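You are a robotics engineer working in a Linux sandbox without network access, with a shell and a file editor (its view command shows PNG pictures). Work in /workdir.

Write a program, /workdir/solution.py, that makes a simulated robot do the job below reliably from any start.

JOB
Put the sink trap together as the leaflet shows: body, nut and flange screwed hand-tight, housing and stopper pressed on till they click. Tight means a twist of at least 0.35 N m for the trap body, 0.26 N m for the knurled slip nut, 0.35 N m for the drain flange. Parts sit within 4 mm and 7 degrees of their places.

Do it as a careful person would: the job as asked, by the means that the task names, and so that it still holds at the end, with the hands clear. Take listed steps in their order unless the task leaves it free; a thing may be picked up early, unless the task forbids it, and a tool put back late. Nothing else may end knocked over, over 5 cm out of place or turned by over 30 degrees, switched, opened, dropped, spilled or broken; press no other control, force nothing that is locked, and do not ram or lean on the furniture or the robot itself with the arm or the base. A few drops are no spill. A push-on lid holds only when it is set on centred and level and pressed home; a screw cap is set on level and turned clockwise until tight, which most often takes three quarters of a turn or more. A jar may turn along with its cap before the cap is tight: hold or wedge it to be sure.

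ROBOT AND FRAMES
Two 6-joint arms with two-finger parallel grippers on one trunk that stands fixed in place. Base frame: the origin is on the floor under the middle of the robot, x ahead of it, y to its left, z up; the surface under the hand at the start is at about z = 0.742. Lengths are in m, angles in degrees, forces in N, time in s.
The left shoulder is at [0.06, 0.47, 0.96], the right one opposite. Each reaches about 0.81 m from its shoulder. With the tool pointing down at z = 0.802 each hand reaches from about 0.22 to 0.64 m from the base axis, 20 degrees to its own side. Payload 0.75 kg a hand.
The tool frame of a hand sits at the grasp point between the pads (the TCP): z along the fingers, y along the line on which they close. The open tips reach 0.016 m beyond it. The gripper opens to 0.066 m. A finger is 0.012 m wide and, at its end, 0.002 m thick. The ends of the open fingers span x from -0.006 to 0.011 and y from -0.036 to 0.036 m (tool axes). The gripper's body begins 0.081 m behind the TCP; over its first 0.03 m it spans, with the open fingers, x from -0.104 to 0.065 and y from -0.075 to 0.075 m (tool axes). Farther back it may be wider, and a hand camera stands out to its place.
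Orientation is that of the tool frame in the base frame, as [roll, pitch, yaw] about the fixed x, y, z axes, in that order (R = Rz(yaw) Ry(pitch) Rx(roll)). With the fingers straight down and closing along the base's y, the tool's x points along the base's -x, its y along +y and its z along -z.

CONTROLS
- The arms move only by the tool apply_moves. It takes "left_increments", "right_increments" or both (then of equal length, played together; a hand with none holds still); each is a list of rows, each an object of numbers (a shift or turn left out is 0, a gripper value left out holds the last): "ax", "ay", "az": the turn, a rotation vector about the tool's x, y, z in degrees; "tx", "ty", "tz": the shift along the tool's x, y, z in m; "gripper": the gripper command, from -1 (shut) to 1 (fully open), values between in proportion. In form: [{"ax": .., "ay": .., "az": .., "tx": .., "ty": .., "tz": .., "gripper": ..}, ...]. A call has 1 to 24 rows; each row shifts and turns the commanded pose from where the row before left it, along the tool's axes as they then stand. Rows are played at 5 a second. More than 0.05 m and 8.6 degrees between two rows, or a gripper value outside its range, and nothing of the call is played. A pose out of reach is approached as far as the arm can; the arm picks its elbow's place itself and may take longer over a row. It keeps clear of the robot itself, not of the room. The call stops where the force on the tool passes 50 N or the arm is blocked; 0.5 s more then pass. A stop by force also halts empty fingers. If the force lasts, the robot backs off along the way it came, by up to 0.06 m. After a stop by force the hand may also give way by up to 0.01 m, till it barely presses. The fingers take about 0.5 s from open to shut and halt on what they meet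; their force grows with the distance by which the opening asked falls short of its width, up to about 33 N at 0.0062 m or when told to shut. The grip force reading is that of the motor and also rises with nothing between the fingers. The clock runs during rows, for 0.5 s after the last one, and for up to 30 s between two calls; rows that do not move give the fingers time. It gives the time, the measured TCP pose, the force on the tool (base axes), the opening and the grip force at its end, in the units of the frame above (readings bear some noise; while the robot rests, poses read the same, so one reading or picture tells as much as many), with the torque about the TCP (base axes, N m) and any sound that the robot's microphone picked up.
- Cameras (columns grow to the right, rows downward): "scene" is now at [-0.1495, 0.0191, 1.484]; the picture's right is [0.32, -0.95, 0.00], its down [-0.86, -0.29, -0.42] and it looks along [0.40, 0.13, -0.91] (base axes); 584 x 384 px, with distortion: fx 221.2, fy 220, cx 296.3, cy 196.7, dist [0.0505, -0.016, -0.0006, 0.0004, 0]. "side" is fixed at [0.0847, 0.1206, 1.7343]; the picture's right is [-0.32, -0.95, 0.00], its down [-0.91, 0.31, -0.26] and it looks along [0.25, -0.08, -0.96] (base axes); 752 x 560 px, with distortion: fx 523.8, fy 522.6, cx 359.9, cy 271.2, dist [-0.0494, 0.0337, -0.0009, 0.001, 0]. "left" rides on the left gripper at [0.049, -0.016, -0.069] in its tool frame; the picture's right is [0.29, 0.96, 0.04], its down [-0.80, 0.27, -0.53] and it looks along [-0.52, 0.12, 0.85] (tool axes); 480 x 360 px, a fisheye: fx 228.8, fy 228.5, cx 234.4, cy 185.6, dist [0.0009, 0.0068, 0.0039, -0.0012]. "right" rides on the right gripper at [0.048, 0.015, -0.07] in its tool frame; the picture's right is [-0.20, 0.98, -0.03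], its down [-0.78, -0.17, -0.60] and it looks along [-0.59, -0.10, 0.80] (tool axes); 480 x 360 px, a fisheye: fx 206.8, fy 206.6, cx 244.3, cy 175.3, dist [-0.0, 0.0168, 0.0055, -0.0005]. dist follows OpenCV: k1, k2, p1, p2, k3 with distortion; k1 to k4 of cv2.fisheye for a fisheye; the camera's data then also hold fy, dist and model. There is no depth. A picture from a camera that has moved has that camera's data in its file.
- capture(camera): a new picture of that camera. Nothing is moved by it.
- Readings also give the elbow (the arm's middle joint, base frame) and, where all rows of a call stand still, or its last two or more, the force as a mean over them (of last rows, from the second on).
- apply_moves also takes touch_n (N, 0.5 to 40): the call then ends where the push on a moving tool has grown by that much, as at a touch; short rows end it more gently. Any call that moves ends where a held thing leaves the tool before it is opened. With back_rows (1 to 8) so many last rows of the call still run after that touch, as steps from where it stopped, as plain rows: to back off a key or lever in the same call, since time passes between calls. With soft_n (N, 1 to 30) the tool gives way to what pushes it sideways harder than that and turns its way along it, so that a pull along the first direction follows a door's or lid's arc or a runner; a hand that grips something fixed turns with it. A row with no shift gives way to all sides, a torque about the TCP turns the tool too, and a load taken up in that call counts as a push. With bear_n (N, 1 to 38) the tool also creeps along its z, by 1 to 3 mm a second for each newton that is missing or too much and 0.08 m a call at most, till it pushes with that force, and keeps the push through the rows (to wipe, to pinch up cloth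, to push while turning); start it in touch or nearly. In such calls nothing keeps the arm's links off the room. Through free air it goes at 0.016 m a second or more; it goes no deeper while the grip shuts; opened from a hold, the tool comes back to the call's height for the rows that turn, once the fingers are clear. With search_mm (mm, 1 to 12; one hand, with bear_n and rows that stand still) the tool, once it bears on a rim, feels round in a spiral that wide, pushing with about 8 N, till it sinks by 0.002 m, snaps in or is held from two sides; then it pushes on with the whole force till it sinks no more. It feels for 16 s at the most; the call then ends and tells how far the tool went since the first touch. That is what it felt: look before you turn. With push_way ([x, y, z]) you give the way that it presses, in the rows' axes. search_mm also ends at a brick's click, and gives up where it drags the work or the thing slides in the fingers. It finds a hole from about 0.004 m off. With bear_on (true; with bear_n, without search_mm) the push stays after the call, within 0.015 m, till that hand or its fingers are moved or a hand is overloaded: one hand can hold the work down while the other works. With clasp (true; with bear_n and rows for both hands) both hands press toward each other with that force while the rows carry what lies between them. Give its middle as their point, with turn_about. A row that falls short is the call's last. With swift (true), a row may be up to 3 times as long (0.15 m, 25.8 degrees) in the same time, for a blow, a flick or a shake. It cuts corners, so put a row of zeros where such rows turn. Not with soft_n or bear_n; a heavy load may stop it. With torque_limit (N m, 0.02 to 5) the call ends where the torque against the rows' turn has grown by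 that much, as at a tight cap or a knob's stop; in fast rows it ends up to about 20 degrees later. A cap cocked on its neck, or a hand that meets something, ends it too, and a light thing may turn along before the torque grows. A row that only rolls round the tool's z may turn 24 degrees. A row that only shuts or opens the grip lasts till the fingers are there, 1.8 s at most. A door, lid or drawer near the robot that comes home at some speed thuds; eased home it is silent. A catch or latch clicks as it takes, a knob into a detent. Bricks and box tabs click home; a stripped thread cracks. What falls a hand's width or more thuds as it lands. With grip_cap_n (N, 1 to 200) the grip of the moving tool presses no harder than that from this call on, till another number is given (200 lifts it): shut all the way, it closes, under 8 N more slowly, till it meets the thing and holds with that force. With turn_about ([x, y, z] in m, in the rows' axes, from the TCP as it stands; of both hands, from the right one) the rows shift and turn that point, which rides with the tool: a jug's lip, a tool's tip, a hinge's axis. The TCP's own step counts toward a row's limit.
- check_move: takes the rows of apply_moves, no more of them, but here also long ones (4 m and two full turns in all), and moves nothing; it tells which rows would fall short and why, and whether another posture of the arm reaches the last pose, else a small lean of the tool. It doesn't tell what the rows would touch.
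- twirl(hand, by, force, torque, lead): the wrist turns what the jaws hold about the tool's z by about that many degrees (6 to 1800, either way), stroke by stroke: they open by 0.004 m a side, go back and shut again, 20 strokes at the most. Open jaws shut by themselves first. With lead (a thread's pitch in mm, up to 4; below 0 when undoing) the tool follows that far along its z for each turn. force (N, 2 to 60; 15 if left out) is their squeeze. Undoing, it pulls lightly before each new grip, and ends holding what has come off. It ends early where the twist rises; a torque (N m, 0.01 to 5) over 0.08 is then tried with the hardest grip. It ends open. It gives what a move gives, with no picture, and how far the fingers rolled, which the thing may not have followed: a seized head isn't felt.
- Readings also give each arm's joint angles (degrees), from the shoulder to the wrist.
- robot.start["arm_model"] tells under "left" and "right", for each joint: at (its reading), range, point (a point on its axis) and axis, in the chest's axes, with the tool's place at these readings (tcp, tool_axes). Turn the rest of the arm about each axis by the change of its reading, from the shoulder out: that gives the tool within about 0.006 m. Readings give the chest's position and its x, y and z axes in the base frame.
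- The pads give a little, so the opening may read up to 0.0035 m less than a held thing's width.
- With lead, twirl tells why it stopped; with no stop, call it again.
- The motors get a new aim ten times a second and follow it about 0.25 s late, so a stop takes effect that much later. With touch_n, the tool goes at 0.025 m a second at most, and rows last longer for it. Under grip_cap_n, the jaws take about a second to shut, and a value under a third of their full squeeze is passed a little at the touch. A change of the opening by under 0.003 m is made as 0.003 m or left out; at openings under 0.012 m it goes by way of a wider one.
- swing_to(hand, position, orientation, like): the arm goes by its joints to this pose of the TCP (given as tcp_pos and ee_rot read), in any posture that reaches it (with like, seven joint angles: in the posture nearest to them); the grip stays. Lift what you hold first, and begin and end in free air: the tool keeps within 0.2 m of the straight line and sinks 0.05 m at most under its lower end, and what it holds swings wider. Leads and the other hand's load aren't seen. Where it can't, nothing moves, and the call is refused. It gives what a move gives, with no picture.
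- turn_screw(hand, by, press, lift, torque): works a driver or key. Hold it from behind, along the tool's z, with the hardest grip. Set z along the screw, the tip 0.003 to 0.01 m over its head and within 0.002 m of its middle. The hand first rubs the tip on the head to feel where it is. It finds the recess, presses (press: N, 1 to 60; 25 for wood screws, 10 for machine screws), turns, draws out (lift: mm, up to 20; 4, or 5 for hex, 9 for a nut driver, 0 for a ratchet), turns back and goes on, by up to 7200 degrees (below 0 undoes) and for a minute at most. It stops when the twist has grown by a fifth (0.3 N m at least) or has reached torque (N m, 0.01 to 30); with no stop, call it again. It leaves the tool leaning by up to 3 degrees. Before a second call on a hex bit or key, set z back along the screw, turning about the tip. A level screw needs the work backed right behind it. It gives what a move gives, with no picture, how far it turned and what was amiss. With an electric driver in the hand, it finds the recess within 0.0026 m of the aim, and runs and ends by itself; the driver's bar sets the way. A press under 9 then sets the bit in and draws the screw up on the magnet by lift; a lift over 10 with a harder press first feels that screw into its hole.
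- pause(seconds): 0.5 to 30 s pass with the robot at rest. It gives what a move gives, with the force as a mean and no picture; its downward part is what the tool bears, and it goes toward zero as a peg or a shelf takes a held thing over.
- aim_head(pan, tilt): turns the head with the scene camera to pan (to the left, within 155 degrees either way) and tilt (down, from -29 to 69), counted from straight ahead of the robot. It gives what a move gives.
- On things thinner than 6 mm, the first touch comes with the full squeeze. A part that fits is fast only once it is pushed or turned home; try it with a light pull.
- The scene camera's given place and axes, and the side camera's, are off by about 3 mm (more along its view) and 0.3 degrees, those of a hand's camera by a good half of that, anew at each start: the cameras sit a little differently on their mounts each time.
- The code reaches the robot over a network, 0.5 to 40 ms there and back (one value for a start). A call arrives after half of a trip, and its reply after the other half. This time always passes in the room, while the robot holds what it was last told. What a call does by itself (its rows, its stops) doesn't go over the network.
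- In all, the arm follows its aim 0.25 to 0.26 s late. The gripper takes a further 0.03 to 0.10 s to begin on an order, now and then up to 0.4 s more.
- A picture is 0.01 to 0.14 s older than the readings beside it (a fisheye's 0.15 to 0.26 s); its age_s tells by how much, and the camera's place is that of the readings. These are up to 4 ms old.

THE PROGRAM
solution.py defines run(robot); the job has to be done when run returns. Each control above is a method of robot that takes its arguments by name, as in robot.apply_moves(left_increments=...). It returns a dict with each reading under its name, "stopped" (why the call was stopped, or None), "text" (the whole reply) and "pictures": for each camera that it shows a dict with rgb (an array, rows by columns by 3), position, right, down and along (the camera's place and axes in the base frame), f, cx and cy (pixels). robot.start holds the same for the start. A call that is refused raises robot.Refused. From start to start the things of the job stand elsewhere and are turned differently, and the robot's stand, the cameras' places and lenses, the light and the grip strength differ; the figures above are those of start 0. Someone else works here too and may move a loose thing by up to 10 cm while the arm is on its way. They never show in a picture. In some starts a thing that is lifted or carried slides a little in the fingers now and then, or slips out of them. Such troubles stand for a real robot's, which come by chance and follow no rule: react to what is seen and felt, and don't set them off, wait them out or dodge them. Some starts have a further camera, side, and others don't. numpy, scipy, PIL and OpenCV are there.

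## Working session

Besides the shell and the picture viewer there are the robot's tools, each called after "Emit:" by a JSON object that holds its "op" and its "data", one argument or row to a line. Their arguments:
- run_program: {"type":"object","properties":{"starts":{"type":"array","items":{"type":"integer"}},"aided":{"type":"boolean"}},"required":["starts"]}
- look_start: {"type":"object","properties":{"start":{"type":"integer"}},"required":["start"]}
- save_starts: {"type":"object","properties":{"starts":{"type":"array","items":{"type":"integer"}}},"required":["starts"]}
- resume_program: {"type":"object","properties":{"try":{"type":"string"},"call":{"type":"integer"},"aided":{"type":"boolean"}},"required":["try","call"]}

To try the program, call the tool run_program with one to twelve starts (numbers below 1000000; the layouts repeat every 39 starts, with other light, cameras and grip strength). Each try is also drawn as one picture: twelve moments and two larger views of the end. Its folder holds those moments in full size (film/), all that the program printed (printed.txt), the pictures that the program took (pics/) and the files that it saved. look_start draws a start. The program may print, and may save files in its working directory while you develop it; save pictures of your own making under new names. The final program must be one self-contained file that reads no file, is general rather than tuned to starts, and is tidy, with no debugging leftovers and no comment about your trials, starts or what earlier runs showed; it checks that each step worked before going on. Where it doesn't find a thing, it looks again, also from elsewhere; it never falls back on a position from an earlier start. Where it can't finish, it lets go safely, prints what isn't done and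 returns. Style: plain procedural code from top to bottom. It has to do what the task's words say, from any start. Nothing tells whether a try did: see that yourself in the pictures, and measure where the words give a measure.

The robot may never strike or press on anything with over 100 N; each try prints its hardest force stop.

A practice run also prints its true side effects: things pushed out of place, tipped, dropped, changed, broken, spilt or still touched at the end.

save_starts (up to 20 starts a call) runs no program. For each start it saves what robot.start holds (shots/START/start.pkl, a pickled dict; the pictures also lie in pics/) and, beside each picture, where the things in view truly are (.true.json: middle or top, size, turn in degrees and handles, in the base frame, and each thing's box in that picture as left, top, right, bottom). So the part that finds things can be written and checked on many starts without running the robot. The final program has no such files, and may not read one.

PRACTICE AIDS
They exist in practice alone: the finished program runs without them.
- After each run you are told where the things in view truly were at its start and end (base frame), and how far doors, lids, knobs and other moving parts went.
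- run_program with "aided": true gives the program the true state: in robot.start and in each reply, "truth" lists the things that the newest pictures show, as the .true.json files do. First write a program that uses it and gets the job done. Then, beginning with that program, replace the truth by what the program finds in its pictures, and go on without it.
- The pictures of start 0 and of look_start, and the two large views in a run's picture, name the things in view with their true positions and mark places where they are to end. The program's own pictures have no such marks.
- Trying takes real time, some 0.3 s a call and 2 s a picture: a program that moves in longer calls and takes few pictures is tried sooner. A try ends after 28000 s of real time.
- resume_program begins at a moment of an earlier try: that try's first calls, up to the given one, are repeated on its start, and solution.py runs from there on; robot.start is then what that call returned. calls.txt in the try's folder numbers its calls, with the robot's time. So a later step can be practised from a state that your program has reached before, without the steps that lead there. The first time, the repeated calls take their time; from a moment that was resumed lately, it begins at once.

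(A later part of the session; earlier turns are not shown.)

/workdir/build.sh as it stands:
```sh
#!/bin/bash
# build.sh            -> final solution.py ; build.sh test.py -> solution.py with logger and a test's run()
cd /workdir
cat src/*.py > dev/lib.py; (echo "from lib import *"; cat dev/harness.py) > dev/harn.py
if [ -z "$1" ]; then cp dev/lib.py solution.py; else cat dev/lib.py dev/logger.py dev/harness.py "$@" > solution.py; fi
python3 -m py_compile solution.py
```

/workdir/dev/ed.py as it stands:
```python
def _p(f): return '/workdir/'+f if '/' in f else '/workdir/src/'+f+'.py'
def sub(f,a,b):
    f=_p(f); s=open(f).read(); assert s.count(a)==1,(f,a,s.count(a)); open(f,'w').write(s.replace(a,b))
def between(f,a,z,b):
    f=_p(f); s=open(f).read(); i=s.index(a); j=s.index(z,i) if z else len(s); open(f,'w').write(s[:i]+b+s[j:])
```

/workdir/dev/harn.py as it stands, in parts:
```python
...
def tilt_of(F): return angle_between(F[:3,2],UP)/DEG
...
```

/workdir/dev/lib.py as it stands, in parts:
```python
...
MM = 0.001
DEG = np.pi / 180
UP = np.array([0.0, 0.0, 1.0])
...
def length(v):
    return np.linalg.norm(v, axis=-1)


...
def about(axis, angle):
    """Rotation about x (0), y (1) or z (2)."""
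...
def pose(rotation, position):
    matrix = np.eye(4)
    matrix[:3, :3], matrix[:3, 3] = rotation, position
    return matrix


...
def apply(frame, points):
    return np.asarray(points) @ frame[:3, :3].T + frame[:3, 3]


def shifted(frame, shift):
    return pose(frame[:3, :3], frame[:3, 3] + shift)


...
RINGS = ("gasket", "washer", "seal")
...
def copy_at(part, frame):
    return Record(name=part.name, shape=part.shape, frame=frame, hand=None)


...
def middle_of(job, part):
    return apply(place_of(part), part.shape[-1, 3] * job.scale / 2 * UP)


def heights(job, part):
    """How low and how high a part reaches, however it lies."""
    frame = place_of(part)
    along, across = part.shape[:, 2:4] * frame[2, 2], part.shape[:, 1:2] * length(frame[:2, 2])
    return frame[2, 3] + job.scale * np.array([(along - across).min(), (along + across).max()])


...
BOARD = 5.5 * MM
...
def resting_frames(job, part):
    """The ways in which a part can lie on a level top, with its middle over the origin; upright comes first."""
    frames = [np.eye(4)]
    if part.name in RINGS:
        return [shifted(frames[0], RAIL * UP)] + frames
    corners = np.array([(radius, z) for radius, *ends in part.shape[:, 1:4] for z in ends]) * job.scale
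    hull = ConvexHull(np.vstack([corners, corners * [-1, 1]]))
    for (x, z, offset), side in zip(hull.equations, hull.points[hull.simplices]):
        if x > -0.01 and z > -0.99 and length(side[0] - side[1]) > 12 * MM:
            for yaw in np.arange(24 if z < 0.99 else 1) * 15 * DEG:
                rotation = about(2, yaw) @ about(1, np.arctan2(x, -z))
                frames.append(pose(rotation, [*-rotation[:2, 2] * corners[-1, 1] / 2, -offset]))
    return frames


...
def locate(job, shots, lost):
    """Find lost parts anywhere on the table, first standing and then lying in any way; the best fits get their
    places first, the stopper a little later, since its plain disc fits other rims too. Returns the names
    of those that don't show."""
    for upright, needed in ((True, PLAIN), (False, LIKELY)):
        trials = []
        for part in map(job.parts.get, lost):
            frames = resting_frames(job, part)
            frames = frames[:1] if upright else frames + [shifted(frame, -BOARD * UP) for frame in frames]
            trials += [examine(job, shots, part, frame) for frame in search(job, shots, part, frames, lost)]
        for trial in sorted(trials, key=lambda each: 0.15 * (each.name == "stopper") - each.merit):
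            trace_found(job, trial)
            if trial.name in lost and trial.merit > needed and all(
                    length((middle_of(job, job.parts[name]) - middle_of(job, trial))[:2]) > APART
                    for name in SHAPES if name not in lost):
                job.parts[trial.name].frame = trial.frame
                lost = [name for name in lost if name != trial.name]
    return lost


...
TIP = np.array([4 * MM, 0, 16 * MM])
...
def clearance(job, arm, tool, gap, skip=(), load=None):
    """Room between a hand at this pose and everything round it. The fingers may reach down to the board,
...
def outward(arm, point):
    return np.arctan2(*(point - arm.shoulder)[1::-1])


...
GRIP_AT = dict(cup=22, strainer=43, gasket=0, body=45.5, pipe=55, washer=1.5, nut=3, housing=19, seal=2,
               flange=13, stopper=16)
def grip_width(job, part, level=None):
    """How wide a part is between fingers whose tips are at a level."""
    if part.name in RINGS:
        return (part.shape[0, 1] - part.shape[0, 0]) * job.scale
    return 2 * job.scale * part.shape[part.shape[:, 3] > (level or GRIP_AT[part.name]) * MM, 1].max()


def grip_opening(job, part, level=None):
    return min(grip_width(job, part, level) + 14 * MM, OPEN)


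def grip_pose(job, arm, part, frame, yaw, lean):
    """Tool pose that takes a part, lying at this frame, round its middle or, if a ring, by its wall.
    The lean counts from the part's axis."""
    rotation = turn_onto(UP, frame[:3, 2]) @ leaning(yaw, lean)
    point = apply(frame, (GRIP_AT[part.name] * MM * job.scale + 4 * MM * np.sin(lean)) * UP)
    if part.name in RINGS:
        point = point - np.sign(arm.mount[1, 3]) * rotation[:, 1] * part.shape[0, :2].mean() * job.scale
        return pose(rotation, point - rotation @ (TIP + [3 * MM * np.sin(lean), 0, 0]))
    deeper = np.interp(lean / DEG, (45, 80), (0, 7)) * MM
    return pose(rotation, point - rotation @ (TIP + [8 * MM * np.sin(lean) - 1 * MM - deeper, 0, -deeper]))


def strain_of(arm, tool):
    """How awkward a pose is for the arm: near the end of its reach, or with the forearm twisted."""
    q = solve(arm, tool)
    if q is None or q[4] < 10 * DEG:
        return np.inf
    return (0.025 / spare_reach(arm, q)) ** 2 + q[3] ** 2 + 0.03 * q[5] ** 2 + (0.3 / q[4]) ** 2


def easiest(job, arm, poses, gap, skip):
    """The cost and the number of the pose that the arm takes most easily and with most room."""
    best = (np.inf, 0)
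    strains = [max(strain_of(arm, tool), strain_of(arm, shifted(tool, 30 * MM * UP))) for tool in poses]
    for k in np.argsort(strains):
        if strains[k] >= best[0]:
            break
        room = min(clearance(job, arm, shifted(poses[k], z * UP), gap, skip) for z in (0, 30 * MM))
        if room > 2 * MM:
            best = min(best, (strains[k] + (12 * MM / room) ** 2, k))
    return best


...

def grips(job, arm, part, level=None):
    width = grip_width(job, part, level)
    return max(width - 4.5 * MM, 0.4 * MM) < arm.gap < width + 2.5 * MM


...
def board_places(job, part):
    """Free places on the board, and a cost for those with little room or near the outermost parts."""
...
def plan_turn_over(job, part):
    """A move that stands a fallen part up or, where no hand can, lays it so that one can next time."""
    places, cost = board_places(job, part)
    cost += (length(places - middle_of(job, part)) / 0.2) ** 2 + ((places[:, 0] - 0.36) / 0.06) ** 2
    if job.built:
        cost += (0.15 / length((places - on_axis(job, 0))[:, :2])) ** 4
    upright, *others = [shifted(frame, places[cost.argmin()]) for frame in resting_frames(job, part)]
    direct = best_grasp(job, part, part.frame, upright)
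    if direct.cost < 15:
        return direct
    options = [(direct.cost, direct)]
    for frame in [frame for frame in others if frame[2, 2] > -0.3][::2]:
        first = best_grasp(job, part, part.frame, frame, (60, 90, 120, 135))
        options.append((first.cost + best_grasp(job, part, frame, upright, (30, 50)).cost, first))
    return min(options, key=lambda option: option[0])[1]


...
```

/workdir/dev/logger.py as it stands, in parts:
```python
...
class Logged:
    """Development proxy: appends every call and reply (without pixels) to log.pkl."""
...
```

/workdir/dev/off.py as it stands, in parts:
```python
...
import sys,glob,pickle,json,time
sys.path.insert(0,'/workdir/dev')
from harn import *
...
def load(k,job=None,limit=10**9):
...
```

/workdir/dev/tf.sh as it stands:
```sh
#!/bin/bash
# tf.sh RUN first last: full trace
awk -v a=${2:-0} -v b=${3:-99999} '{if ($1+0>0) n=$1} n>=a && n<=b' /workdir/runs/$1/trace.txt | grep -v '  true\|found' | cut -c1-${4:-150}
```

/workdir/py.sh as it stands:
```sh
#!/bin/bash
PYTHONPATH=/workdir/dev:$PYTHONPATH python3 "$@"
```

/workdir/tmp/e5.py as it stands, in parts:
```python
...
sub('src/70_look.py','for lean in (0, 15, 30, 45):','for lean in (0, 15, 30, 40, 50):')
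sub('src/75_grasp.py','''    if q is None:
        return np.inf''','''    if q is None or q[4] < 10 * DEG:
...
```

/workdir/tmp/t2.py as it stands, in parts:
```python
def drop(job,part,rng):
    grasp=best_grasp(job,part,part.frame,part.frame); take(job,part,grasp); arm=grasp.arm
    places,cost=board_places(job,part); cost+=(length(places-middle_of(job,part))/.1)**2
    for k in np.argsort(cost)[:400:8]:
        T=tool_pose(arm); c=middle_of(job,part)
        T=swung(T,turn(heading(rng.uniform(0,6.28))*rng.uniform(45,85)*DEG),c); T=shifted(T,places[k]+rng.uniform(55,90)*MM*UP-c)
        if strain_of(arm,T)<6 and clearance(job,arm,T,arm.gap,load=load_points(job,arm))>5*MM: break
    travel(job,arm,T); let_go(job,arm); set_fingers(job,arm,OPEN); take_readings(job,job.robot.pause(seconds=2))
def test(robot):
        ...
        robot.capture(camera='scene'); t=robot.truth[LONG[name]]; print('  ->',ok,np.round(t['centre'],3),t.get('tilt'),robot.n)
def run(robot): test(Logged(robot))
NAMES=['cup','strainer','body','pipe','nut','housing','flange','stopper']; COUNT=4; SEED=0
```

```bash
cd /workdir && dev/tf.sh 049_start12 508 660 | grep -v "found" | grep -v " down " | cut -c1-150; dev/tf.sh 049_start12 650 660 | cut -c1-120 | grep down;  grep -h "found housing" runs/049_start3/trace.txt | tail -7; grep -h "found housing" runs/049_start12/trace.txt | tail -8; ls tmp/cal_* | tr '\n' ' '
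```

```text
550 ===== take strainer left 90.0 86.94 190.09 6.23 | z 351.6 gap 65.7 F [ 0.68 -0.37 -2.10] Mz -0.01 
556 fit strainer x1  score 0.58 moved [-0.02  0.06 -0.52] tilt [-3.41 55.12] z 19.0 | err [-1.19  0.92 -0.62] ttilt 104 yaw 10.0
578 shut w 12.0 | z 1.8 gap 10.6 F [-2.90  2.07  9.25] Mz 0.01 
580 fit strainer x1 held score 0.55 moved [-0.10 -0.48  0.21] tilt [-3.88 55.05] z 46.0 | err [-1.76  0.44 -0.41] ttilt 105 yaw 10.0
580 fit strainer x1 held score 0.62 moved [ 0.55 -0.26  2.24] tilt [-4.58 55.33] z 48.1 | err [-1.43  0.78  2.18] ttilt 105 yaw 10.0
584 fit strainer x1 held score 0.60 moved [ 0.00 -1.01  0.25] tilt [-57.30  -0.10] z 54.2 | err [-0.67  0.17  4.20] ttilt 91 yaw 90.0
584 fit strainer x1 held score 0.58 moved [ 0.00 -0.98  0.10] tilt [-57.30  -0.21] z 54.0 | err [-0.67  0.14  4.06] ttilt 91 yaw 90.0
633 ===== take strainer left 90.0 189.38 190.09 6.21 | z 348.8 gap 65.7 F [ 0.22 -0.21 -2.34] Mz -0.02 
639 fit strainer x1  score 0.61 moved [ 0.18 -0.24 -1.43] tilt [-55.33   1.09] z 19.4 | err [-0.46 -0.88 -0.08] ttilt 104 yaw 94.0
659 TROUBLE the fingers didn't get round the strainer ['stand_up', 'take']
650   down want 2.0 miss [-0.71  0.20 33.24] push 0.1 | z 35.5 gap 25.5 F [ 0.60  0.10  1.30] Mz 0.06 
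651   down want 2.0 miss [-0.71 -0.42 31.58] push 0.2 | z 33.7 gap 25.5 F [ 0.90 -0.50  2.20] Mz 0.05 
652   down want 2.3 miss [-0.73 -0.28 28.97] push 0.0 | z 30.9 gap 25.5 F [ 0.80 -0.90  1.70] Mz 0.08 
653   down want 3.4 miss [-0.74 -0.07 25.36] push 0.0 | z 27.1 gap 25.5 F [ 0.10 -0.70  2.10] Mz 0.06 
654   down want 4.8 miss [-0.18  0.90 20.63] push 0.0 | z 22.0 gap 25.5 F [ 0.00  0.00  1.60] Mz 0.06 
655   down want 6.0 miss [-0.10  0.97 14.01] push 0.0 | z 15.0 gap 25.5 F [-1.20 -0.10  1.80] Mz 0.04 
656   down want 5.6 miss [ 0.19  0.94  8.81] push 0.2 | z 9.4 gap 25.5 F [-1.00  0.90  0.70] Mz 0.03 
657   down want 3.5 miss [ 0.43  0.19  5.95] push 0.4 | z 6.4 gap 25.5 F [ 0.50 -2.10  1.80] Mz 0.05 
658   down want 2.4 miss [ 0.33  0.51  4.85] push 1.7 | z 5.2 gap 25.5 F [ 0.40 -1.30  4.10] Mz 0.04 
659   down want 2.0 miss [ 0.46  0.29  4.86] push 3.7 | z 5.2 gap 25.8 F [-0.40  0.90  5.90] Mz 0.06 
  found housing 0.85 [315.26  74.07  -0.42] tilt 0
  found housing 0.00 [ 319.43   81.77   52.42] tilt 63
  found housing 0.59 [317.88 -15.15  -4.08] tilt 0
  found housing 0.33 [ 575.62 -463.91    1.13] tilt 0
  found housing 0.31 [ 635.81 -420.96   -1.52] tilt 0
  found housing 0.19 [ 505.01    1.79    0.21] tilt 0
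  found housing 0.00 [ 460.00  503.00    0.00] tilt 0
  found housing 0.59 [579.57 -72.32  -3.74] tilt 0
  found housing 0.24 [ 611.43 -475.34   -4.09] tilt 0
  found housing 0.16 [ 204.29 -421.65   -1.16] tilt 0
  found housing 0.14 [ 593.58 -159.49   -5.81] tilt 0
  found housing 0.13 [427.60 -50.61  -1.89] tilt 0
  found housing 0.58 [579.53 -71.99  -3.71] tilt 0
  found housing 0.55 [580.28 -73.26  -3.89] tilt 0
  found housing 0.58 [581.74 -73.49  -4.72] tilt 0
tmp/cal_33_1.pkl tmp/cal_33_10.pkl tmp/cal_33_5.pkl tmp/cal_8_0.pkl tmp/cal_8_15.pkl tmp/cal_8_2.pkl tmp/cal_8_3.pkl tmp/cal_8_5.pkl tmp/cal_8_8.pkl 
```

```bash
cd /workdir && cat > tmp/e.py <<'EOF'
import sys; sys.path.insert(0,'/workdir/dev')
from ed import *
sub('75_grasp','''    deeper = np.interp(lean / DEG, (45, 80), (0, 7)) * MM
''','''    deeper = min(np.interp(lean / DEG, (45, 80), (0, 7)) * MM, grip_width(job, part) / 4)
''')
between('75_grasp','def easiest(','def grips(','''def easiest(job, arm, part, frame, yaws, lean, skip):
    """The cost and the heading of the grip that the arm takes most easily and with most room.
    Neither finger may reach below the part."""
    best, gap, options = (np.inf, 0), grip_opening(job, part), []
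    for yaw in yaws:
        tool = grip_pose(job, arm, part, frame, yaw, lean)
        if apply(tool, TIP)[2] - abs(tool[2, 1]) * gap / 2 > heights(job, copy_at(part, frame))[0] - 1 * MM:
            options.append((max(strain_of(arm, tool), strain_of(arm, shifted(tool, 30 * MM * UP))), yaw, tool))
    for strain, yaw, tool in sorted(options):
        if strain >= best[0]:
            break
        room = min(clearance(job, arm, shifted(tool, z * UP), gap, skip) for z in (0, 30 * MM))
        if room > 2 * MM:
            best = min(best, (strain + (12 * MM / room) ** 2, yaw))
    return best


def best_grasp(job, part, start, target, leans=(0, 10, 20, 30, 40, 50)):
    """Choose the arm, the hand's lean and its headings for taking a part at one frame and setting it at another.
    A ring is set down with the hand heading outward, so that the arm's first joint alone can draw it aside."""
    options, yaws = [], np.arange(24) * 15 * DEG
    for arm in job.arms:
        last_yaws = outward(arm, target[:3, 3]) + (yaws[:1] if part.name in RINGS else yaws)
        for lean in np.array(leans) * DEG:
            first, yaw = easiest(job, arm, part, start, outward(arm, start[:3, 3]) + yaws, lean, [part.name])
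            last, then = easiest(job, arm, part, target, last_yaws, lean, [part.name] + job.built)
            options.append(Record(cost=first + 1.5 * last + 2 * lean ** 2, arm=arm, lean=lean, yaw=yaw, then=then,
                                  target=target))
    return min(options, key=lambda option: option.cost)


''')
sub('75_grasp','direct = best_grasp(job, part, part.frame, upright)','direct = best_grasp(job, part, part.frame, upright, range(0, 90, 10))')
sub('75_grasp','best_grasp(job, part, frame, upright, (30, 50)).cost','best_grasp(job, part, frame, upright, (30, 50, 70)).cost')
sub('55_find','''            frames = frames[:1] if upright else frames + [shifted(frame, -BOARD * UP) for frame in frames]
''','''            if standing:
                frames = [frame for frame in frames if abs(frame[2, 2]) > 0.99]
            else:
                frames += [shifted(frame, -BOARD * UP) for frame in frames]
''')
sub('55_find','for upright, needed in','for standing, needed in')
EOF
./py.sh tmp/e.py; ./build.sh tmp/t0.py
cat > tmp/u1.py <<'EOF'
from off import *
import lib
rng=np.random.default_rng(1)
for run in ('049_start10','049_start12'):
  for name in ('cup','strainer','body','pipe','nut','housing','flange','stopper'):
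    out=[]
    for trial in range(5):
        job=pickle.load(open('/workdir/runs/%s/state_88.pkl'%run,'rb')); part=job.parts[name]
        places,cost=board_places(job,part); fr=resting_frames(job,part)
        flipped=[f for f in fr if f[2,2]<-.99]; lying=[f for f in fr if abs(f[2,2])<.99]
        F=flipped[0] if trial==4 and flipped else lying[rng.integers(len(lying))]
        part.frame=shifted(F,places[rng.integers(len(places))]); s='%d'%tilt_of(part.frame); t=time.time()
        for k in range(4):
            g=plan_turn_over(job,part); s+=' >%s%d c%.0f>%d'%(g.arm.name[0],round(g.lean/DEG),g.cost,tilt_of(g.target))
            if np.isinf(g.cost): break
            part.frame=g.target
            if tilt_of(part.frame)<1: break
        out.append(s)
    print(run[-2:],name,' | '.join(out),'%.0fs'%(time.time()-t),flush=True)
EOF
./py.sh tmp/u1.py
```

```text
10 cup 90 >l50 c6>0 | 110 >l0 cinf>0 | 90 >l90 c6>90 >r50 c5>0 | 110 >l90 c6>90 >l50 c5>0 | 180 >r20 c1>0 1s
10 strainer 90 >r60 c7>0 | 90 >r50 c5>0 | 105 >l70 c9>0 | 90 >r50 c5>0 | 180 >r20 c1>0 1s
10 body 90 >l60 c8>0 | 120 >l135 c17>90 >l50 c4>0 | 120 >l90 c7>90 >l50 c5>0 | 120 >l90 c11>90 >l50 c5>0 | 180 >l0 c1>0 1s
10 pipe 90 >l60 c5>0 | 90 >l60 c6>0 | 90 >l0 cinf>0 | 90 >l70 c9>0 | 180 >l0 c0>0 1s
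10 nut 90 >r50 c10>0 | 90 >l50 c10>0 | 90 >l0 cinf>0 | 90 >l90 c6>90 >l50 c10>0 | 180 >l0 c1>0 2s
10 housing 67 >r30 c3>0 | 90 >l0 cinf>0 | 90 >r50 c6>0 | 90 >r50 c5>0 | 180 >l10 c1>0 2s
10 flange 46 >r20 c1>0 | 46 >r20 c2>0 | 46 >l20 c2>0 | 46 >l30 c3>0 | 180 >l0 c1>0 2s
10 stopper 54 >l50 c8>0 | 54 >r30 c2>0 | 54 >r20 c2>0 | 54 >r20 c3>0 | 180 >l0 c1>0 2s
12 cup 90 >r50 c6>0 | 110 >l90 c6>90 >l50 c6>0 | 110 >r90 c7>90 >l50 c6>0 | 90 >r50 c7>0 | 180 >r20 c1>0 1s
12 strainer 105 >r120 c11>90 >l50 c6>0 | 105 >l120 c11>90 >l50 c6>0 | 105 >r120 c12>90 >l50 c6>0 | 90 >l60 c8>0 | 105 >l0 cinf>0 14s
12 body 120 >r120 c11>90 >l50 c5>0 | 120 >r135 c16>90 >l60 c9>0 | 120 >r120 c12>90 >l50 c5>0 | 90 >l50 c5>0 | 180 >r20 c1>0 1s
12 pipe 90 >l0 cinf>0 | 90 >l0 cinf>0 | 90 >l120 c13>90 >l50 c6>0 | 90 >l60 c6>0 | 180 >r20 c2>0 1s
12 nut 90 >r90 c7>90 >r50 c11>0 | 90 >r60 c6>90 >r50 c10>0 | 90 >r60 c6>90 >r50 c10>0 | 90 >r60 c11>90 >r50 c10>0 | 180 >r30 c5>0 2s
12 housing 67 >r40 c4>0 | 90 >r60 c4>67 >r30 c2>0 | 90 >r50 c4>0 | 90 >l60 c12>90 >r50 c4>0 | 180 >r0 c1>0 2s
12 flange 46 >r10 c2>0 | 46 >l0 cinf>0 | 46 >l10 c2>0 | 46 >l20 c2>0 | 180 >l20 c1>0 1s
12 stopper 54 >r40 c8>0 | 54 >l0 cinf>0 | 54 >r20 c2>0 | 54 >r90 c12>54 >l20 c2>0 | 180 >l10 c1>0 2s
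```

```bash
cd /workdir && cat > tmp/e.py <<'EOF'
import sys; sys.path.insert(0,'/workdir/dev')
from ed import *
sub('55_find','''    for (x, z, offset), side in zip(hull.equations, hull.points[hull.simplices]):
        if x > -0.01 and z > -0.99 and length(side[0] - side[1]) > 12 * MM:
''','''    inner, outer, low, high = job.scale * part.shape[:, :4].T
    centre = np.average((low + high) / 2, weights=(outer ** 2 - inner ** 2) * (high - low))
    for (x, z, offset), side in zip(hull.equations, hull.points[hull.simplices]):
        if x > -0.01 and z > -0.99 and np.prod((side - [0, centre]) @ [-z, x]) < 0:
''')
sub('55_find','about(1, np.arctan2(x, -z))','about(1, 0.9999 * np.arctan2(x, -z))')
EOF
./py.sh tmp/e.py; ./build.sh tmp/t0.py
cat > tmp/u1.py <<'EOF'
from off import *
import lib
rng=np.random.default_rng(1)
for run in ('049_start10','049_start12'):
  for name in ('cup','strainer','body','pipe','nut','housing','flange','stopper'):
    out=[]
    for trial in range(5):
        job=pickle.load(open('/workdir/runs/%s/state_88.pkl'%run,'rb')); part=job.parts[name]
        places,cost=board_places(job,part); fr=resting_frames(job,part)
        flipped=[f for f in fr if f[2,2]<-.99]; lying=[f for f in fr if abs(f[2,2])<.99]
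        F=flipped[0] if trial==4 and flipped else lying[rng.integers(len(lying))]
        part.frame=shifted(F,places[rng.integers(len(places))]); s='%d'%tilt_of(part.frame); t=time.time()
        for k in range(4):
            g=plan_turn_over(job,part); s+=' >%s%d c%.0f>%d'%(g.arm.name[0],round(g.lean/DEG),g.cost,tilt_of(g.target))
            if np.isinf(g.cost): s+=' at %s ax %s'%(middle_of(job,part)[:2],part.frame[:2,2]); break
            part.frame=g.target
            if tilt_of(part.frame)<1: break
        out.append(s)
    print(run[-2:],name,' | '.join(out),'%.0fs'%(time.time()-t),flush=True)
EOF
./py.sh tmp/u1.py
```

```text
10 cup 89 >l60 c13>0 | 89 >r50 c8>0 | 89 >r60 c10>0 | 89 >l60 c10>0 | 179 >l135 c16>89 >l50 c6>0 9s
10 strainer 105 >r135 c22>105 >r70 c11>0 | 105 >r70 c9>0 | 105 >r70 c9>0 | 105 >r70 c9>0 | 179 >l0 cinf>0 at [ 0.48 -0.07] ax [-0.00  0.00] 6s
10 body 89 >l50 c4>0 | 89 >l90 c18>89 >l50 c4>0 | 89 >r60 c8>0 | 89 >r50 c6>0 | 179 >l0 cinf>0 at [ 0.47  0.28] ax [-0.00  0.00] 8s
10 pipe 89 >l60 c5>0 | 89 >l60 c6>0 | 89 >l0 cinf>0 at [ 0.59  0.01] ax [-0.87  0.50] | 89 >l70 c9>0 | 179 >l135 c23>89 >l60 c5>0 7s
10 nut 89 >r50 c10>0 | 89 >l50 c10>0 | 89 >l0 cinf>0 at [ 0.50  0.12] ax [ 1.00  0.00] | 89 >l90 c6>89 >l50 c10>0 | 179 >l0 cinf>0 at [ 0.45  0.35] ax [-0.00  0.00] 9s
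10 housing 67 >r30 c3>0 | 89 >l0 cinf>0 at [ 0.53 -0.03] ax [ 0.97 -0.26] | 89 >r50 c6>0 | 89 >r50 c5>0 | 179 >l0 cinf>0 at [ 0.48  0.10] ax [-0.00  0.00] 15s
10 flange 89 >r50 c6>0 | 89 >r50 c6>0 | 89 >l50 c8>0 | 89 >l90 c6>89 >l50 c6>0 | 179 >l0 cinf>0 at [ 0.43  0.08] ax [-0.00  0.00] 8s
10 stopper 54 >l50 c8>0 | 54 >r30 c2>0 | 54 >r20 c2>0 | 54 >r20 c3>0 | 179 >l0 cinf>0 at [ 0.56  0.24] ax [-0.00  0.00] 7s
12 cup 89 >r50 c6>0 | 89 >r50 c6>0 | 89 >r50 c5>0 | 89 >l50 c7>0 | 179 >r135 c16>89 >l50 c6>0 10s
12 strainer 105 >r70 c13>0 | 105 >l135 c14>105 >l70 c11>0 | 105 >r70 c14>0 | 105 >l70 c11>0 | 179 >l0 cinf>0 at [ 0.57  0.12] ax [-0.00  0.00] 7s
12 body 89 >l50 c5>0 | 89 >r60 c9>0 | 89 >r90 c7>89 >r50 c5>0 | 89 >l90 c7>89 >l50 c5>0 | 179 >l0 cinf>0 at [ 0.55  0.05] ax [-0.00  0.00] 9s
12 pipe 89 >r50 c5>0 | 89 >r60 c11>0 | 89 >l0 cinf>0 at [ 0.59 -0.09] ax [-0.00 -1.00] | 89 >l60 c6>0 | 179 >l0 cinf>0 at [ 0.57  0.02] ax [-0.00  0.00] 8s
12 nut 89 >l50 c13>0 | 89 >r50 c11>0 | 89 >r90 c7>89 >r50 c11>0 | 89 >l0 cinf>0 at [ 0.57 -0.10] ax [-0.50 -0.87] | 179 >l0 cinf>0 at [ 0.57 -0.03] ax [-0.00  0.00] 12s
12 housing 89 >r90 c8>67 >r30 c2>0 | 67 >r50 c7>0 | 67 >r30 c4>0 | 67 >l0 cinf>0 at [ 0.57 -0.08] ax [ 0.92  0.00] | 179 >l0 cinf>0 at [ 0.55  0.07] ax [-0.00  0.00] 17s
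12 flange 89 >r90 c18>89 >r50 c5>0 | 89 >l50 c6>0 | 89 >r60 c5>89 >r50 c5>0 | 89 >r60 c5>89 >r50 c5>0 | 179 >l0 cinf>0 at [ 0.55  0.06] ax [-0.00  0.00] 11s
12 stopper 54 >r30 c3>0 | 54 >r50 c7>0 | 54 >l0 cinf>0 at [ 0.58 -0.03] ax [ 0.78 -0.21] | 54 >l30 c5>0 | 179 >l0 cinf>0 at [ 0.54 -0.09] ax [-0.00  0.00] 10s
```

```bash
cd /workdir && cat > tmp/e.py <<'EOF'
import sys; sys.path.insert(0,'/workdir/dev')
from ed import *
sub('55_find','''        if x > -0.01 and z > -0.99 and np.prod((side - [0, centre]) @ [-z, x]) < 0:
''','''        ends = np.sort((side - [0, centre]) @ [-z, x])
        if x > -0.01 and z > -0.99 and max(ends[0], -ends[1]) < 1 * MM:
''')
sub('75_grasp','''        if room > 2 * MM:
            best = min(best, (strain + (12 * MM / room) ** 2, yaw))
''','''        if room > -5 * MM:
            best = min(best, (strain + (19 * MM / (room + 7 * MM)) ** 4, yaw))
''')
between('75_grasp','    options = [(direct.cost, direct)]','    return min(options, key=lambda option: option[0])','''    frames = [frame for frame in others if frame[2, 2] > -0.3][::2]
    later = [best_grasp(job, part, frame, upright, (30, 50, 70)).cost for frame in frames]
    options = [(direct.cost, direct)]
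    for k in np.argsort(later)[:5]:
        first = best_grasp(job, part, part.frame, frames[k], (-120, -90, -60, -45, 60, 90, 120, 135))
        options.append((first.cost + later[k], first))
''')
sub('75_grasp','''    point = apply(frame, (GRIP_AT[part.name] * MM * job.scale + 4 * MM * np.sin(lean)) * UP)
''','''    point = apply(frame, (GRIP_AT[part.name] * MM * job.scale + 4 * MM * abs(np.sin(lean))) * UP)
''')
sub('75_grasp','''    deeper = min(np.interp(lean / DEG, (45, 80), (0, 7)) * MM, grip_width(job, part) / 4)
    return pose(rotation, point - rotation @ (TIP + [8 * MM * np.sin(lean) - 1 * MM - deeper, 0, -deeper]))
''','''    deeper = min(np.interp(abs(lean) / DEG, (45, 80), (0, 7)) * MM, grip_width(job, part) / 4)
    return pose(rotation, point - rotation @ (TIP + [(8 * MM - deeper) * np.sin(lean) - 1 * MM, 0, -deeper]))
''')
# rings about 1 mm deeper when leaning
sub('75_grasp','(TIP + [3 * MM * np.sin(lean), 0, 0])','TIP')
EOF
./py.sh tmp/e.py; ./build.sh tmp/t0.py; ./py.sh tmp/u1.py
```

```text
10 cup 89 >l60 c13>0 | 89 >r50 c8>0 | 89 >r60 c10>0 | 89 >l60 c10>0 | 179 >l-120 c27>89 >l50 c5>0 7s
10 strainer 105 >r135 c25>105 >r70 c11>0 | 105 >r70 c9>0 | 105 >r70 c9>0 | 105 >r70 c9>0 | 179 >r135 c4712>105 >r70 c11>0 5s
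10 body 89 >l50 c4>0 | 89 >l-90 c16>89 >l50 c4>0 | 89 >r60 c8>0 | 89 >r50 c6>0 | 179 >l0 cinf>0 at [ 0.47  0.28] ax [-0.00  0.00] 6s
10 pipe 89 >l60 c5>0 | 89 >l60 c6>0 | 89 >l0 cinf>0 at [ 0.59  0.01] ax [-0.87  0.50] | 89 >l70 c9>0 | 179 >l135 c29>89 >l60 c5>0 6s
10 nut 89 >r50 c11>0 | 89 >l50 c11>0 | 89 >l90 c851>89 >l50 c10>0 | 89 >l90 c6>89 >l50 c10>0 | 179 >l135 c390>89 >l50 c10>0 9s
10 housing 67 >r30 c3>0 | 89 >r90 c33>67 >l30 c3>0 | 89 >r50 c6>0 | 89 >r50 c5>0 | 179 >l0 cinf>0 at [ 0.48  0.10] ax [-0.00  0.00] 10s
10 flange 89 >r50 c5>0 | 89 >r50 c5>0 | 46 >l50 c11>0 | 46 >l40 c3>0 | 179 >l0 cinf>0 at [ 0.43  0.08] ax [-0.00  0.00] 11s
10 stopper 54 >l20 c4>0 | 89 >l50 c10>0 | 89 >l50 c6>0 | 89 >l90 c14>54 >r20 c2>0 | 179 >l0 cinf>0 at [ 0.56  0.24] ax [-0.00  0.00] 10s
12 cup 89 >r50 c6>0 | 89 >r50 c6>0 | 89 >r50 c5>0 | 89 >l50 c6>0 | 179 >r135 c18>89 >r50 c5>0 8s
12 strainer 105 >r70 c14>0 | 105 >l135 c14>105 >l70 c11>0 | 105 >r70 c14>0 | 105 >l70 c11>0 | 179 >l0 cinf>0 at [ 0.57  0.12] ax [-0.00  0.00] 6s
12 body 89 >l50 c5>0 | 89 >r60 c9>0 | 89 >r90 c7>89 >r50 c5>0 | 89 >l-90 c7>89 >r50 c5>0 | 179 >l0 cinf>0 at [ 0.55  0.05] ax [-0.00  0.00] 7s
12 pipe 89 >r50 c5>0 | 89 >r60 c11>0 | 89 >l0 cinf>0 at [ 0.59 -0.09] ax [-0.00 -1.00] | 89 >l60 c6>0 | 179 >r135 c182>89 >l50 c6>0 7s
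12 nut 89 >l50 c14>0 | 89 >r50 c11>0 | 89 >r90 c7>89 >r50 c11>0 | 89 >r60 c3746>89 >r50 c11>0 | 179 >l135 c2558>89 >r50 c12>0 13s
12 housing 89 >r-60 c6>67 >r30 c2>0 | 67 >r50 c7>0 | 67 >r30 c5>0 | 67 >r-90 c15>67 >r30 c2>0 | 179 >l0 cinf>0 at [ 0.55  0.07] ax [-0.00  0.00] 11s
12 flange 46 >r20 c2>0 | 46 >r20 c3>0 | 89 >r60 c4>46 >r30 c3>0 | 46 >r20 c2>0 | 179 >l0 cinf>0 at [ 0.55  0.06] ax [-0.00  0.00] 16s
12 stopper 89 >r90 c15>54 >l20 c2>0 | 89 >r50 c10>0 | 89 >r-90 c12>54 >l20 c2>0 | 54 >l20 c2>0 | 179 >l0 cinf>0 at [ 0.54 -0.09] ax [-0.00  0.00] 15s
```

```bash
cd /workdir && cat > tmp/e.py <<'EOF'
import sys; sys.path.insert(0,'/workdir/dev')
from ed import *
sub('75_grasp','(-120, -90, -60, -45, 60, 90, 120, 135)','(-135, -120, -90, -60, 60, 90, 120, 135)')
sub('tmp/t2.py','rng.uniform(45,85)','rng.uniform(60,95)')
sub('tmp/t2.py','rng.uniform(55,90)','rng.uniform(50,75)')
sub('tmp/t2.py','def run(robot): test(Logged(robot))','''def run(robot):
    import os
    (test if int(os.getcwd().split('start')[1]) in DROPS else _run)(Logged(robot))
DROPS=(5,10,12)''')
sub('tmp/t2.py',"NAMES=['cup','strainer','body','pipe','nut','housing','flange','stopper']","NAMES=['cup','strainer','body','pipe','housing']")
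EOF
./py.sh tmp/e.py; ./build.sh tmp/t2.py
```

```text
(no output)
```

Emit:
{"op": "run_program", "data": {
  "starts": [6,7,8,9,10,12],
  "aided": true
}}

```text
start 6: the program ran to its end; ended at 1898 s after 1575 calls; force stops 0; side effects: none; picture: runs/050_start6/film.png
truly, at the start (base frame, m): trap cup middle [0.478, 0.03, 0.78], turned 74.0 degrees; hair strainer middle [0.361, 0.116, 0.782], turned 56.0 degrees; black gasket middle [0.42, 0.276, 0.764], turned -110.0 degrees; inlet pipe middle [0.383, -0.044, 0.791], turned -99.0 degrees; blue slip washer middle [0.42, 0.196, 0.766], turned 104.0 degrees; red basin seal middle [0.429, 0.114, 0.766], turned 109.0 degrees; trap body middle [0.604, -0.106, 0.782], turned -165.0 degrees; knurled slip nut middle [0.626, 0.071, 0.764], turned -98.0 degrees; brass drain housing middle [0.368, 0.034, 0.774], turned 138.0 degrees; drain flange middle [0.367, -0.168, 0.765], turned -171.0 degrees; pop-up stopper middle [0.416, -0.381, 0.762], turned 32.0 degrees; plumbing board middle [0.492, 0.001, 0.756], turned -89.0 degrees
truly, at the end (base frame, m): trap cup middle [0.443, -0.12, 0.78], turned -73.0 degrees; hair strainer middle [0.445, -0.12, 0.789], turned -169.0 degrees; black gasket middle [0.443, -0.12, 0.794], turned -122.0 degrees; inlet pipe middle [0.442, -0.12, 0.854], turned -7.0 degrees; blue slip washer middle [0.443, -0.12, 0.852], turned 8.0 degrees; red basin seal middle [0.442, -0.121, 0.911], turned 104.0 degrees; trap body middle [0.445, -0.11, 0.822], turned -10.0 degrees; knurled slip nut middle [0.443, -0.12, 0.85], turned 58.0 degrees; brass drain housing middle [0.442, -0.12, 0.895], turned 107.0 degrees; drain flange middle [0.442, -0.12, 0.911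], turned -141.0 degrees; pop-up stopper middle [0.442, -0.12, 0.918], turned -180.0 degrees; coral towel middle [0.675, -0.528, 0.771], its own corners [[0.633, -0.416, 0.755], [0.595, -0.524, 0.756], [0.577, -0.644, 0.757], [0.665, -0.435, 0.792]], 29% lying open
off [-1.84  6.36 -3.56] worst 8.5 scale 0.952 checkpoint 88
cup: the cup doesn't show where it was
   at call 92
cup done at 258 s checkpoint 179
strainer done at 320 s checkpoint 235
gasket done at 434 s checkpoint 316
body done at 745 s checkpoint 584
pipe done at 805 s checkpoint 641
washer done at 920 s checkpoint 726
nut done at 1286 s checkpoint 1035
housing done at 1394 s checkpoint 1140
seal done at 1494 s checkpoint 1225
flange done at 1783 s checkpoint 1485
stopper done at 1883 s checkpoint 1567
The trap is put together.

start 7: the program ran to its end; ended at 2702 s after 2323 calls; force stops 0; side effects: none; picture: runs/050_start7/film.png
truly, at the start (base frame, m): trap cup middle [0.53, 0.109, 0.762], turned 174.0 degrees; hair strainer middle [0.481, 0.206, 0.764], turned 156.0 degrees; black gasket middle [0.351, 0.33, 0.747], turned -109.0 degrees; inlet pipe middle [0.361, 0.079, 0.773], turned 41.0 degrees; blue slip washer middle [0.353, 0.243, 0.748], turned 96.0 degrees; red basin seal middle [0.359, 0.154, 0.749], turned -76.0 degrees; trap body middle [0.535, -0.027, 0.764], turned -83.0 degrees; knurled slip nut middle [0.297, -0.176, 0.745], turned -27.0 degrees; brass drain housing middle [0.409, -0.267, 0.756], turned -72.0 degrees; drain flange middle [0.396, -0.088, 0.747], turned 105.0 degrees; pop-up stopper middle [0.54, -0.143, 0.75], turned -65.0 degrees; plumbing board middle [0.433, 0.04, 0.739], turned -87.0 degrees
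truly, at the end (base frame, m): trap cup middle [0.445, 0.141, 0.762], turned -22.0 degrees; hair strainer middle [0.445, 0.14, 0.771], turned 30.0 degrees; black gasket middle [0.445, 0.141, 0.776], turned -39.0 degrees; inlet pipe middle [0.445, 0.141, 0.835], turned -82.0 degrees; blue slip washer middle [0.445, 0.141, 0.832], turned 12.0 degrees; red basin seal middle [0.446, 0.141, 0.89], turned -159.0 degrees; trap body middle [0.454, 0.138, 0.804], turned -109.0 degrees; knurled slip nut middle [0.445, 0.141, 0.831], turned -25.0 degrees; brass drain housing middle [0.445, 0.141, 0.875], turned 91.0 degrees; drain flange middle [0.445, 0.141, 0.89], turned 143.0 degrees; pop-up stopper middle [0.445, 0.141, 0.898], turned 33.0 degrees; coral towel middle [0.648, -0.485, 0.753], its own corners [[0.602, -0.374, 0.738], [0.568, -0.484, 0.738], [0.554, -0.604, 0.739], [0.634, -0.392, 0.774]], 29% lying open
off [ 2.13 -0.05  3.92] worst 2.4 scale 0.932 checkpoint 88
cup done at 156 s checkpoint 128
strainer done at 210 s checkpoint 182
gasket done at 308 s checkpoint 270
body: the body isn't screwed home
   at call 547
body: the body isn't screwed home
   at call 1234
body done at 1614 s checkpoint 1379
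pipe done at 1674 s checkpoint 1436
washer done at 1763 s checkpoint 1520
nut done at 2093 s checkpoint 1807
housing done at 2207 s checkpoint 1896
seal done at 2280 s checkpoint 1964
flange done at 2562 s checkpoint 2213
stopper done at 2688 s checkpoint 2315
The trap is put together.

start 8: the program ran to its end; ended at 1969 s after 1673 calls; force stops 0; side effects: none; picture: runs/050_start8/film.png
truly, at the start (base frame, m): trap cup middle [0.364, 0.025, 0.766], turned -126.0 degrees; hair strainer middle [0.499, -0.007, 0.768], turned -85.0 degrees; black gasket middle [0.386, 0.293, 0.747], turned 72.0 degrees; inlet pipe middle [0.448, 0.115, 0.779], turned 81.0 degrees; blue slip washer middle [0.379, 0.207, 0.749], turned 104.0 degrees; red basin seal middle [0.378, 0.122, 0.75], turned 87.0 degrees; trap body middle [0.54, -0.11, 0.768], turned -159.0 degrees; knurled slip nut middle [0.3, -0.148, 0.748], turned 178.0 degrees; brass drain housing middle [0.548, -0.266, 0.759], turned 67.0 degrees; drain flange middle [0.377, -0.077, 0.75], turned 38.0 degrees; pop-up stopper middle [0.292, -0.247, 0.753], turned 22.0 degrees; plumbing board middle [0.44, -0.001, 0.739], turned -93.0 degrees
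truly, at the end (base frame, m): trap cup middle [0.365, 0.03, 0.766], turned -143.0 degrees; hair strainer middle [0.364, 0.029, 0.777], turned -92.0 degrees; black gasket middle [0.366, 0.03, 0.783], turned 47.0 degrees; inlet pipe middle [0.365, 0.03, 0.851], turned 134.0 degrees; blue slip washer middle [0.365, 0.03, 0.848], turned 140.0 degrees; red basin seal middle [0.366, 0.029, 0.916], turned 94.0 degrees; trap body middle [0.368, 0.041, 0.815], turned -17.0 degrees; knurled slip nut middle [0.365, 0.03, 0.846], turned 156.0 degrees; brass drain housing middle [0.365, 0.03, 0.898], turned 104.0 degrees; drain flange middle [0.365, 0.03, 0.916], turned 94.0 degrees; pop-up stopper middle [0.365, 0.03, 0.925], turned -113.0 degrees; coral towel middle [0.6, -0.545, 0.754], its own corners [[0.566, -0.43, 0.738], [0.522, -0.535, 0.739], [0.495, -0.653, 0.74], [0.596, -0.451, 0.775]], 29% lying open
off [-4.86  3.25  0.12] worst 5.9 scale 1.087 checkpoint 88
cup done at 154 s checkpoint 131
strainer done at 235 s checkpoint 196
gasket done at 327 s checkpoint 280
body done at 653 s checkpoint 553
pipe done at 719 s checkpoint 611
washer done at 812 s checkpoint 696
nut done at 1226 s checkpoint 1054
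housing done at 1322 s checkpoint 1133
seal done at 1398 s checkpoint 1199
flange: the right arm was stopped: stopped in row 6 (right hand): the held thing left the tool; the commanded pose is now the measured one
   at call 1229
flange done at 1859 s checkpoint 1592
stopper done at 1956 s checkpoint 1665
The trap is put together.

start 9: the program ran to its end; ended at 3119 s after 2343 calls; force stops 0; side effects: none; picture: runs/050_start9/film.png
truly, at the start (base frame, m): trap cup middle [0.458, -0.023, 0.768], turned 16.0 degrees; hair strainer middle [0.44, 0.189, 0.77], turned -45.0 degrees; black gasket middle [0.384, 0.301, 0.751], turned -93.0 degrees; inlet pipe middle [0.44, 0.081, 0.78], turned -139.0 degrees; blue slip washer middle [0.38, 0.212, 0.752], turned 78.0 degrees; red basin seal middle [0.378, 0.134, 0.753], turned -93.0 degrees; trap body middle [0.537, 0.034, 0.77], turned 153.0 degrees; knurled slip nut middle [0.298, -0.08, 0.751], turned 124.0 degrees; brass drain housing middle [0.563, -0.235, 0.762], turned 77.0 degrees; drain flange middle [0.359, -0.185, 0.752], turned -81.0 degrees; pop-up stopper middle [0.273, -0.206, 0.75], turned 30.0 degrees; plumbing board middle [0.438, 0.016, 0.743], turned -93.0 degrees
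truly, at the end (base frame, m): trap cup middle [0.367, -0.022, 0.769], turned 42.0 degrees; hair strainer middle [0.337, 0.013, 0.764], turned 28.0 degrees; black gasket middle [0.357, -0.01, 0.77], turned 42.0 degrees; inlet pipe middle [0.307, 0.045, 0.767], turned 44.0 degrees; blue slip washer middle [0.315, 0.036, 0.768], turned 42.0 degrees; red basin seal middle [0.266, 0.091, 0.764], turned -139.0 degrees; trap body middle [0.331, 0.008, 0.777], turned -137.0 degrees; knurled slip nut middle [0.316, 0.034, 0.769], turned 42.0 degrees; brass drain housing middle [0.278, 0.078, 0.764], turned 38.0 degrees; drain flange middle [0.36, -0.185, 0.752], turned -81.0 degrees; pop-up stopper middle [0.273, -0.206, 0.75], turned 30.0 degrees; coral towel middle [0.608, -0.514, 0.757], its own corners [[0.571, -0.4, 0.742], [0.529, -0.507, 0.742], [0.505, -0.625, 0.743], [0.602, -0.42, 0.778]], 29% lying open
off [ 4.52 -0.36  4.85] worst 3.3 scale 1.029 checkpoint 88
cup done at 157 s checkpoint 130
strainer done at 240 s checkpoint 192
gasket done at 372 s checkpoint 293
body done at 688 s checkpoint 550
pipe done at 765 s checkpoint 619
washer: the washer isn't felt in its seat
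   at call 938
washer: the washer isn't felt in its seat
   at call 1275
washer done at 1921 s checkpoint 1501
nut: the right arm was stopped: stopped in row 12 (right hand): the held thing left the tool; the commanded pose is now the measured one
   at call 1746
nut done at 2388 s checkpoint 1881
housing done at 2469 s checkpoint 1957
seal: the seal isn't felt in its seat
   at call 2050
seal: the seal isn't felt in its seat
   at call 2158
seal: the right arm was stopped: stopped in row 6 (right hand): the held thing left the tool; the commanded pose is now the measured one
   at call 2221
seal: the housing doesn't show where it was
   at call 2334
Not done: seal, flange, stopper.

start 10: the program ran to its end; ended at 1286 s after 672 calls; force stops 0; side effects: none; picture: runs/050_start10/film.png
truly, at the start (base frame, m): trap cup middle [0.48, 0.218, 0.771], turned -33.0 degrees; hair strainer middle [0.563, 0.342, 0.773], turned 159.0 degrees; black gasket middle [0.397, 0.423, 0.753], turned 89.0 degrees; inlet pipe middle [0.366, 0.148, 0.783], turned 126.0 degrees; blue slip washer middle [0.39, 0.335, 0.755], turned 71.0 degrees; red basin seal middle [0.407, 0.248, 0.756], turned 93.0 degrees; trap body middle [0.531, 0.045, 0.773], turned -31.0 degrees; knurled slip nut middle [0.323, -0.039, 0.753], turned -92.0 degrees; brass drain housing middle [0.593, 0.162, 0.764], turned -59.0 degrees; drain flange middle [0.609, -0.092, 0.755], turned -86.0 degrees; pop-up stopper middle [0.35, -0.127, 0.758], turned -105.0 degrees; plumbing board middle [0.467, 0.14, 0.745], turned -89.0 degrees
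truly, at the end (base frame, m): 
off [-6.83 -0.67 -1.10] worst 2.9 scale 1.048 checkpoint 88
DROPPED cup [ 0.51  0.28  0.77] 0 checkpoint 126
  -> True [ 0.51  0.28  0.77] 0 170
housing: the housing doesn't show where it was
   at call 176
DROPPED housing [ 0.68  0.22  0.76] 168 checkpoint 262
housing: no hand can take the housing to its place
   at call 342
housing: no hand can take the housing to its place
   at call 425
  -> False [ 0.68  0.22  0.76] 168 427
DROPPED pipe [ 0.37  0.15  0.78] 0 checkpoint 468
  -> True [ 0.37  0.15  0.78] 0 592
DROPPED body [ 0.53  0.04  0.77] 0 checkpoint 629
  -> True [ 0.53  0.04  0.77] 0 672

start 12: the program ran to its end; ended at 1052 s after 676 calls; force stops 0; side effects: none; picture: runs/050_start12/film.png
truly, at the start (base frame, m): trap cup middle [0.463, -0.059, 0.771], turned 96.0 degrees; hair strainer middle [0.611, 0.069, 0.773], turned 6.0 degrees; black gasket middle [0.469, 0.254, 0.755], turned -88.0 degrees; inlet pipe middle [0.616, 0.018, 0.782], turned -67.0 degrees; blue slip washer middle [0.47, 0.17, 0.757], turned 90.0 degrees; red basin seal middle [0.454, 0.086, 0.757], turned -92.0 degrees; trap body middle [0.614, -0.137, 0.773], turned 12.0 degrees; knurled slip nut middle [0.39, -0.076, 0.755], turned 68.0 degrees; brass drain housing middle [0.385, -0.199, 0.765], turned -145.0 degrees; drain flange middle [0.489, -0.142, 0.756], turned -159.0 degrees; pop-up stopper middle [0.561, -0.299, 0.759], turned 79.0 degrees; plumbing board middle [0.515, -0.035, 0.747], turned -96.0 degrees
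truly, at the end (base frame, m): trap cup middle [0.615, -0.089, 0.771], turned 143.0 degrees; hair strainer middle [0.611, 0.069, 0.773], turned 6.0 degrees; black gasket middle [0.469, 0.254, 0.755], turned -88.0 degrees; inlet pipe middle [0.477, -0.057, 0.782], turned -62.0 degrees; blue slip washer middle [0.471, 0.17, 0.757], turned 90.0 degrees; red basin seal middle [0.455, 0.086, 0.757], turned -92.0 degrees; trap body middle [0.419, 0.02, 0.773], turned -4.0 degrees; knurled slip nut middle [0.39, -0.076, 0.755], turned 68.0 degrees; brass drain housing middle [0.434, -0.209, 0.765], turned -151.0 degrees; drain flange middle [0.489, -0.141, 0.756], turned -161.0 degrees; pop-up stopper middle [0.563, -0.299, 0.759], turned 78.0 degrees; plumbing board middle [0.515, -0.035, 0.747], turned -95.0 degrees; sink trap leaflet middle [0.835, -0.125, 0.873], turned -104.0 degrees
off [ 5.69  2.73 -2.90] worst 3.1 scale 0.939 checkpoint 88
DROPPED body [ 0.49 -0.18  0.78] 90 checkpoint 121
  -> True [ 0.42  0.02  0.77] 0 245
DROPPED cup [ 0.61 -0.09  0.77] 0 checkpoint 290
  -> True [ 0.61 -0.09  0.77] 0 333
DROPPED housing [ 0.43 -0.21  0.77] 0 checkpoint 368
  -> True [ 0.43 -0.21  0.77] 0 411
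DROPPED pipe [ 0.57  0.02  0.76] 90 checkpoint 452
  -> True [ 0.48 -0.06  0.78] 180 676
```

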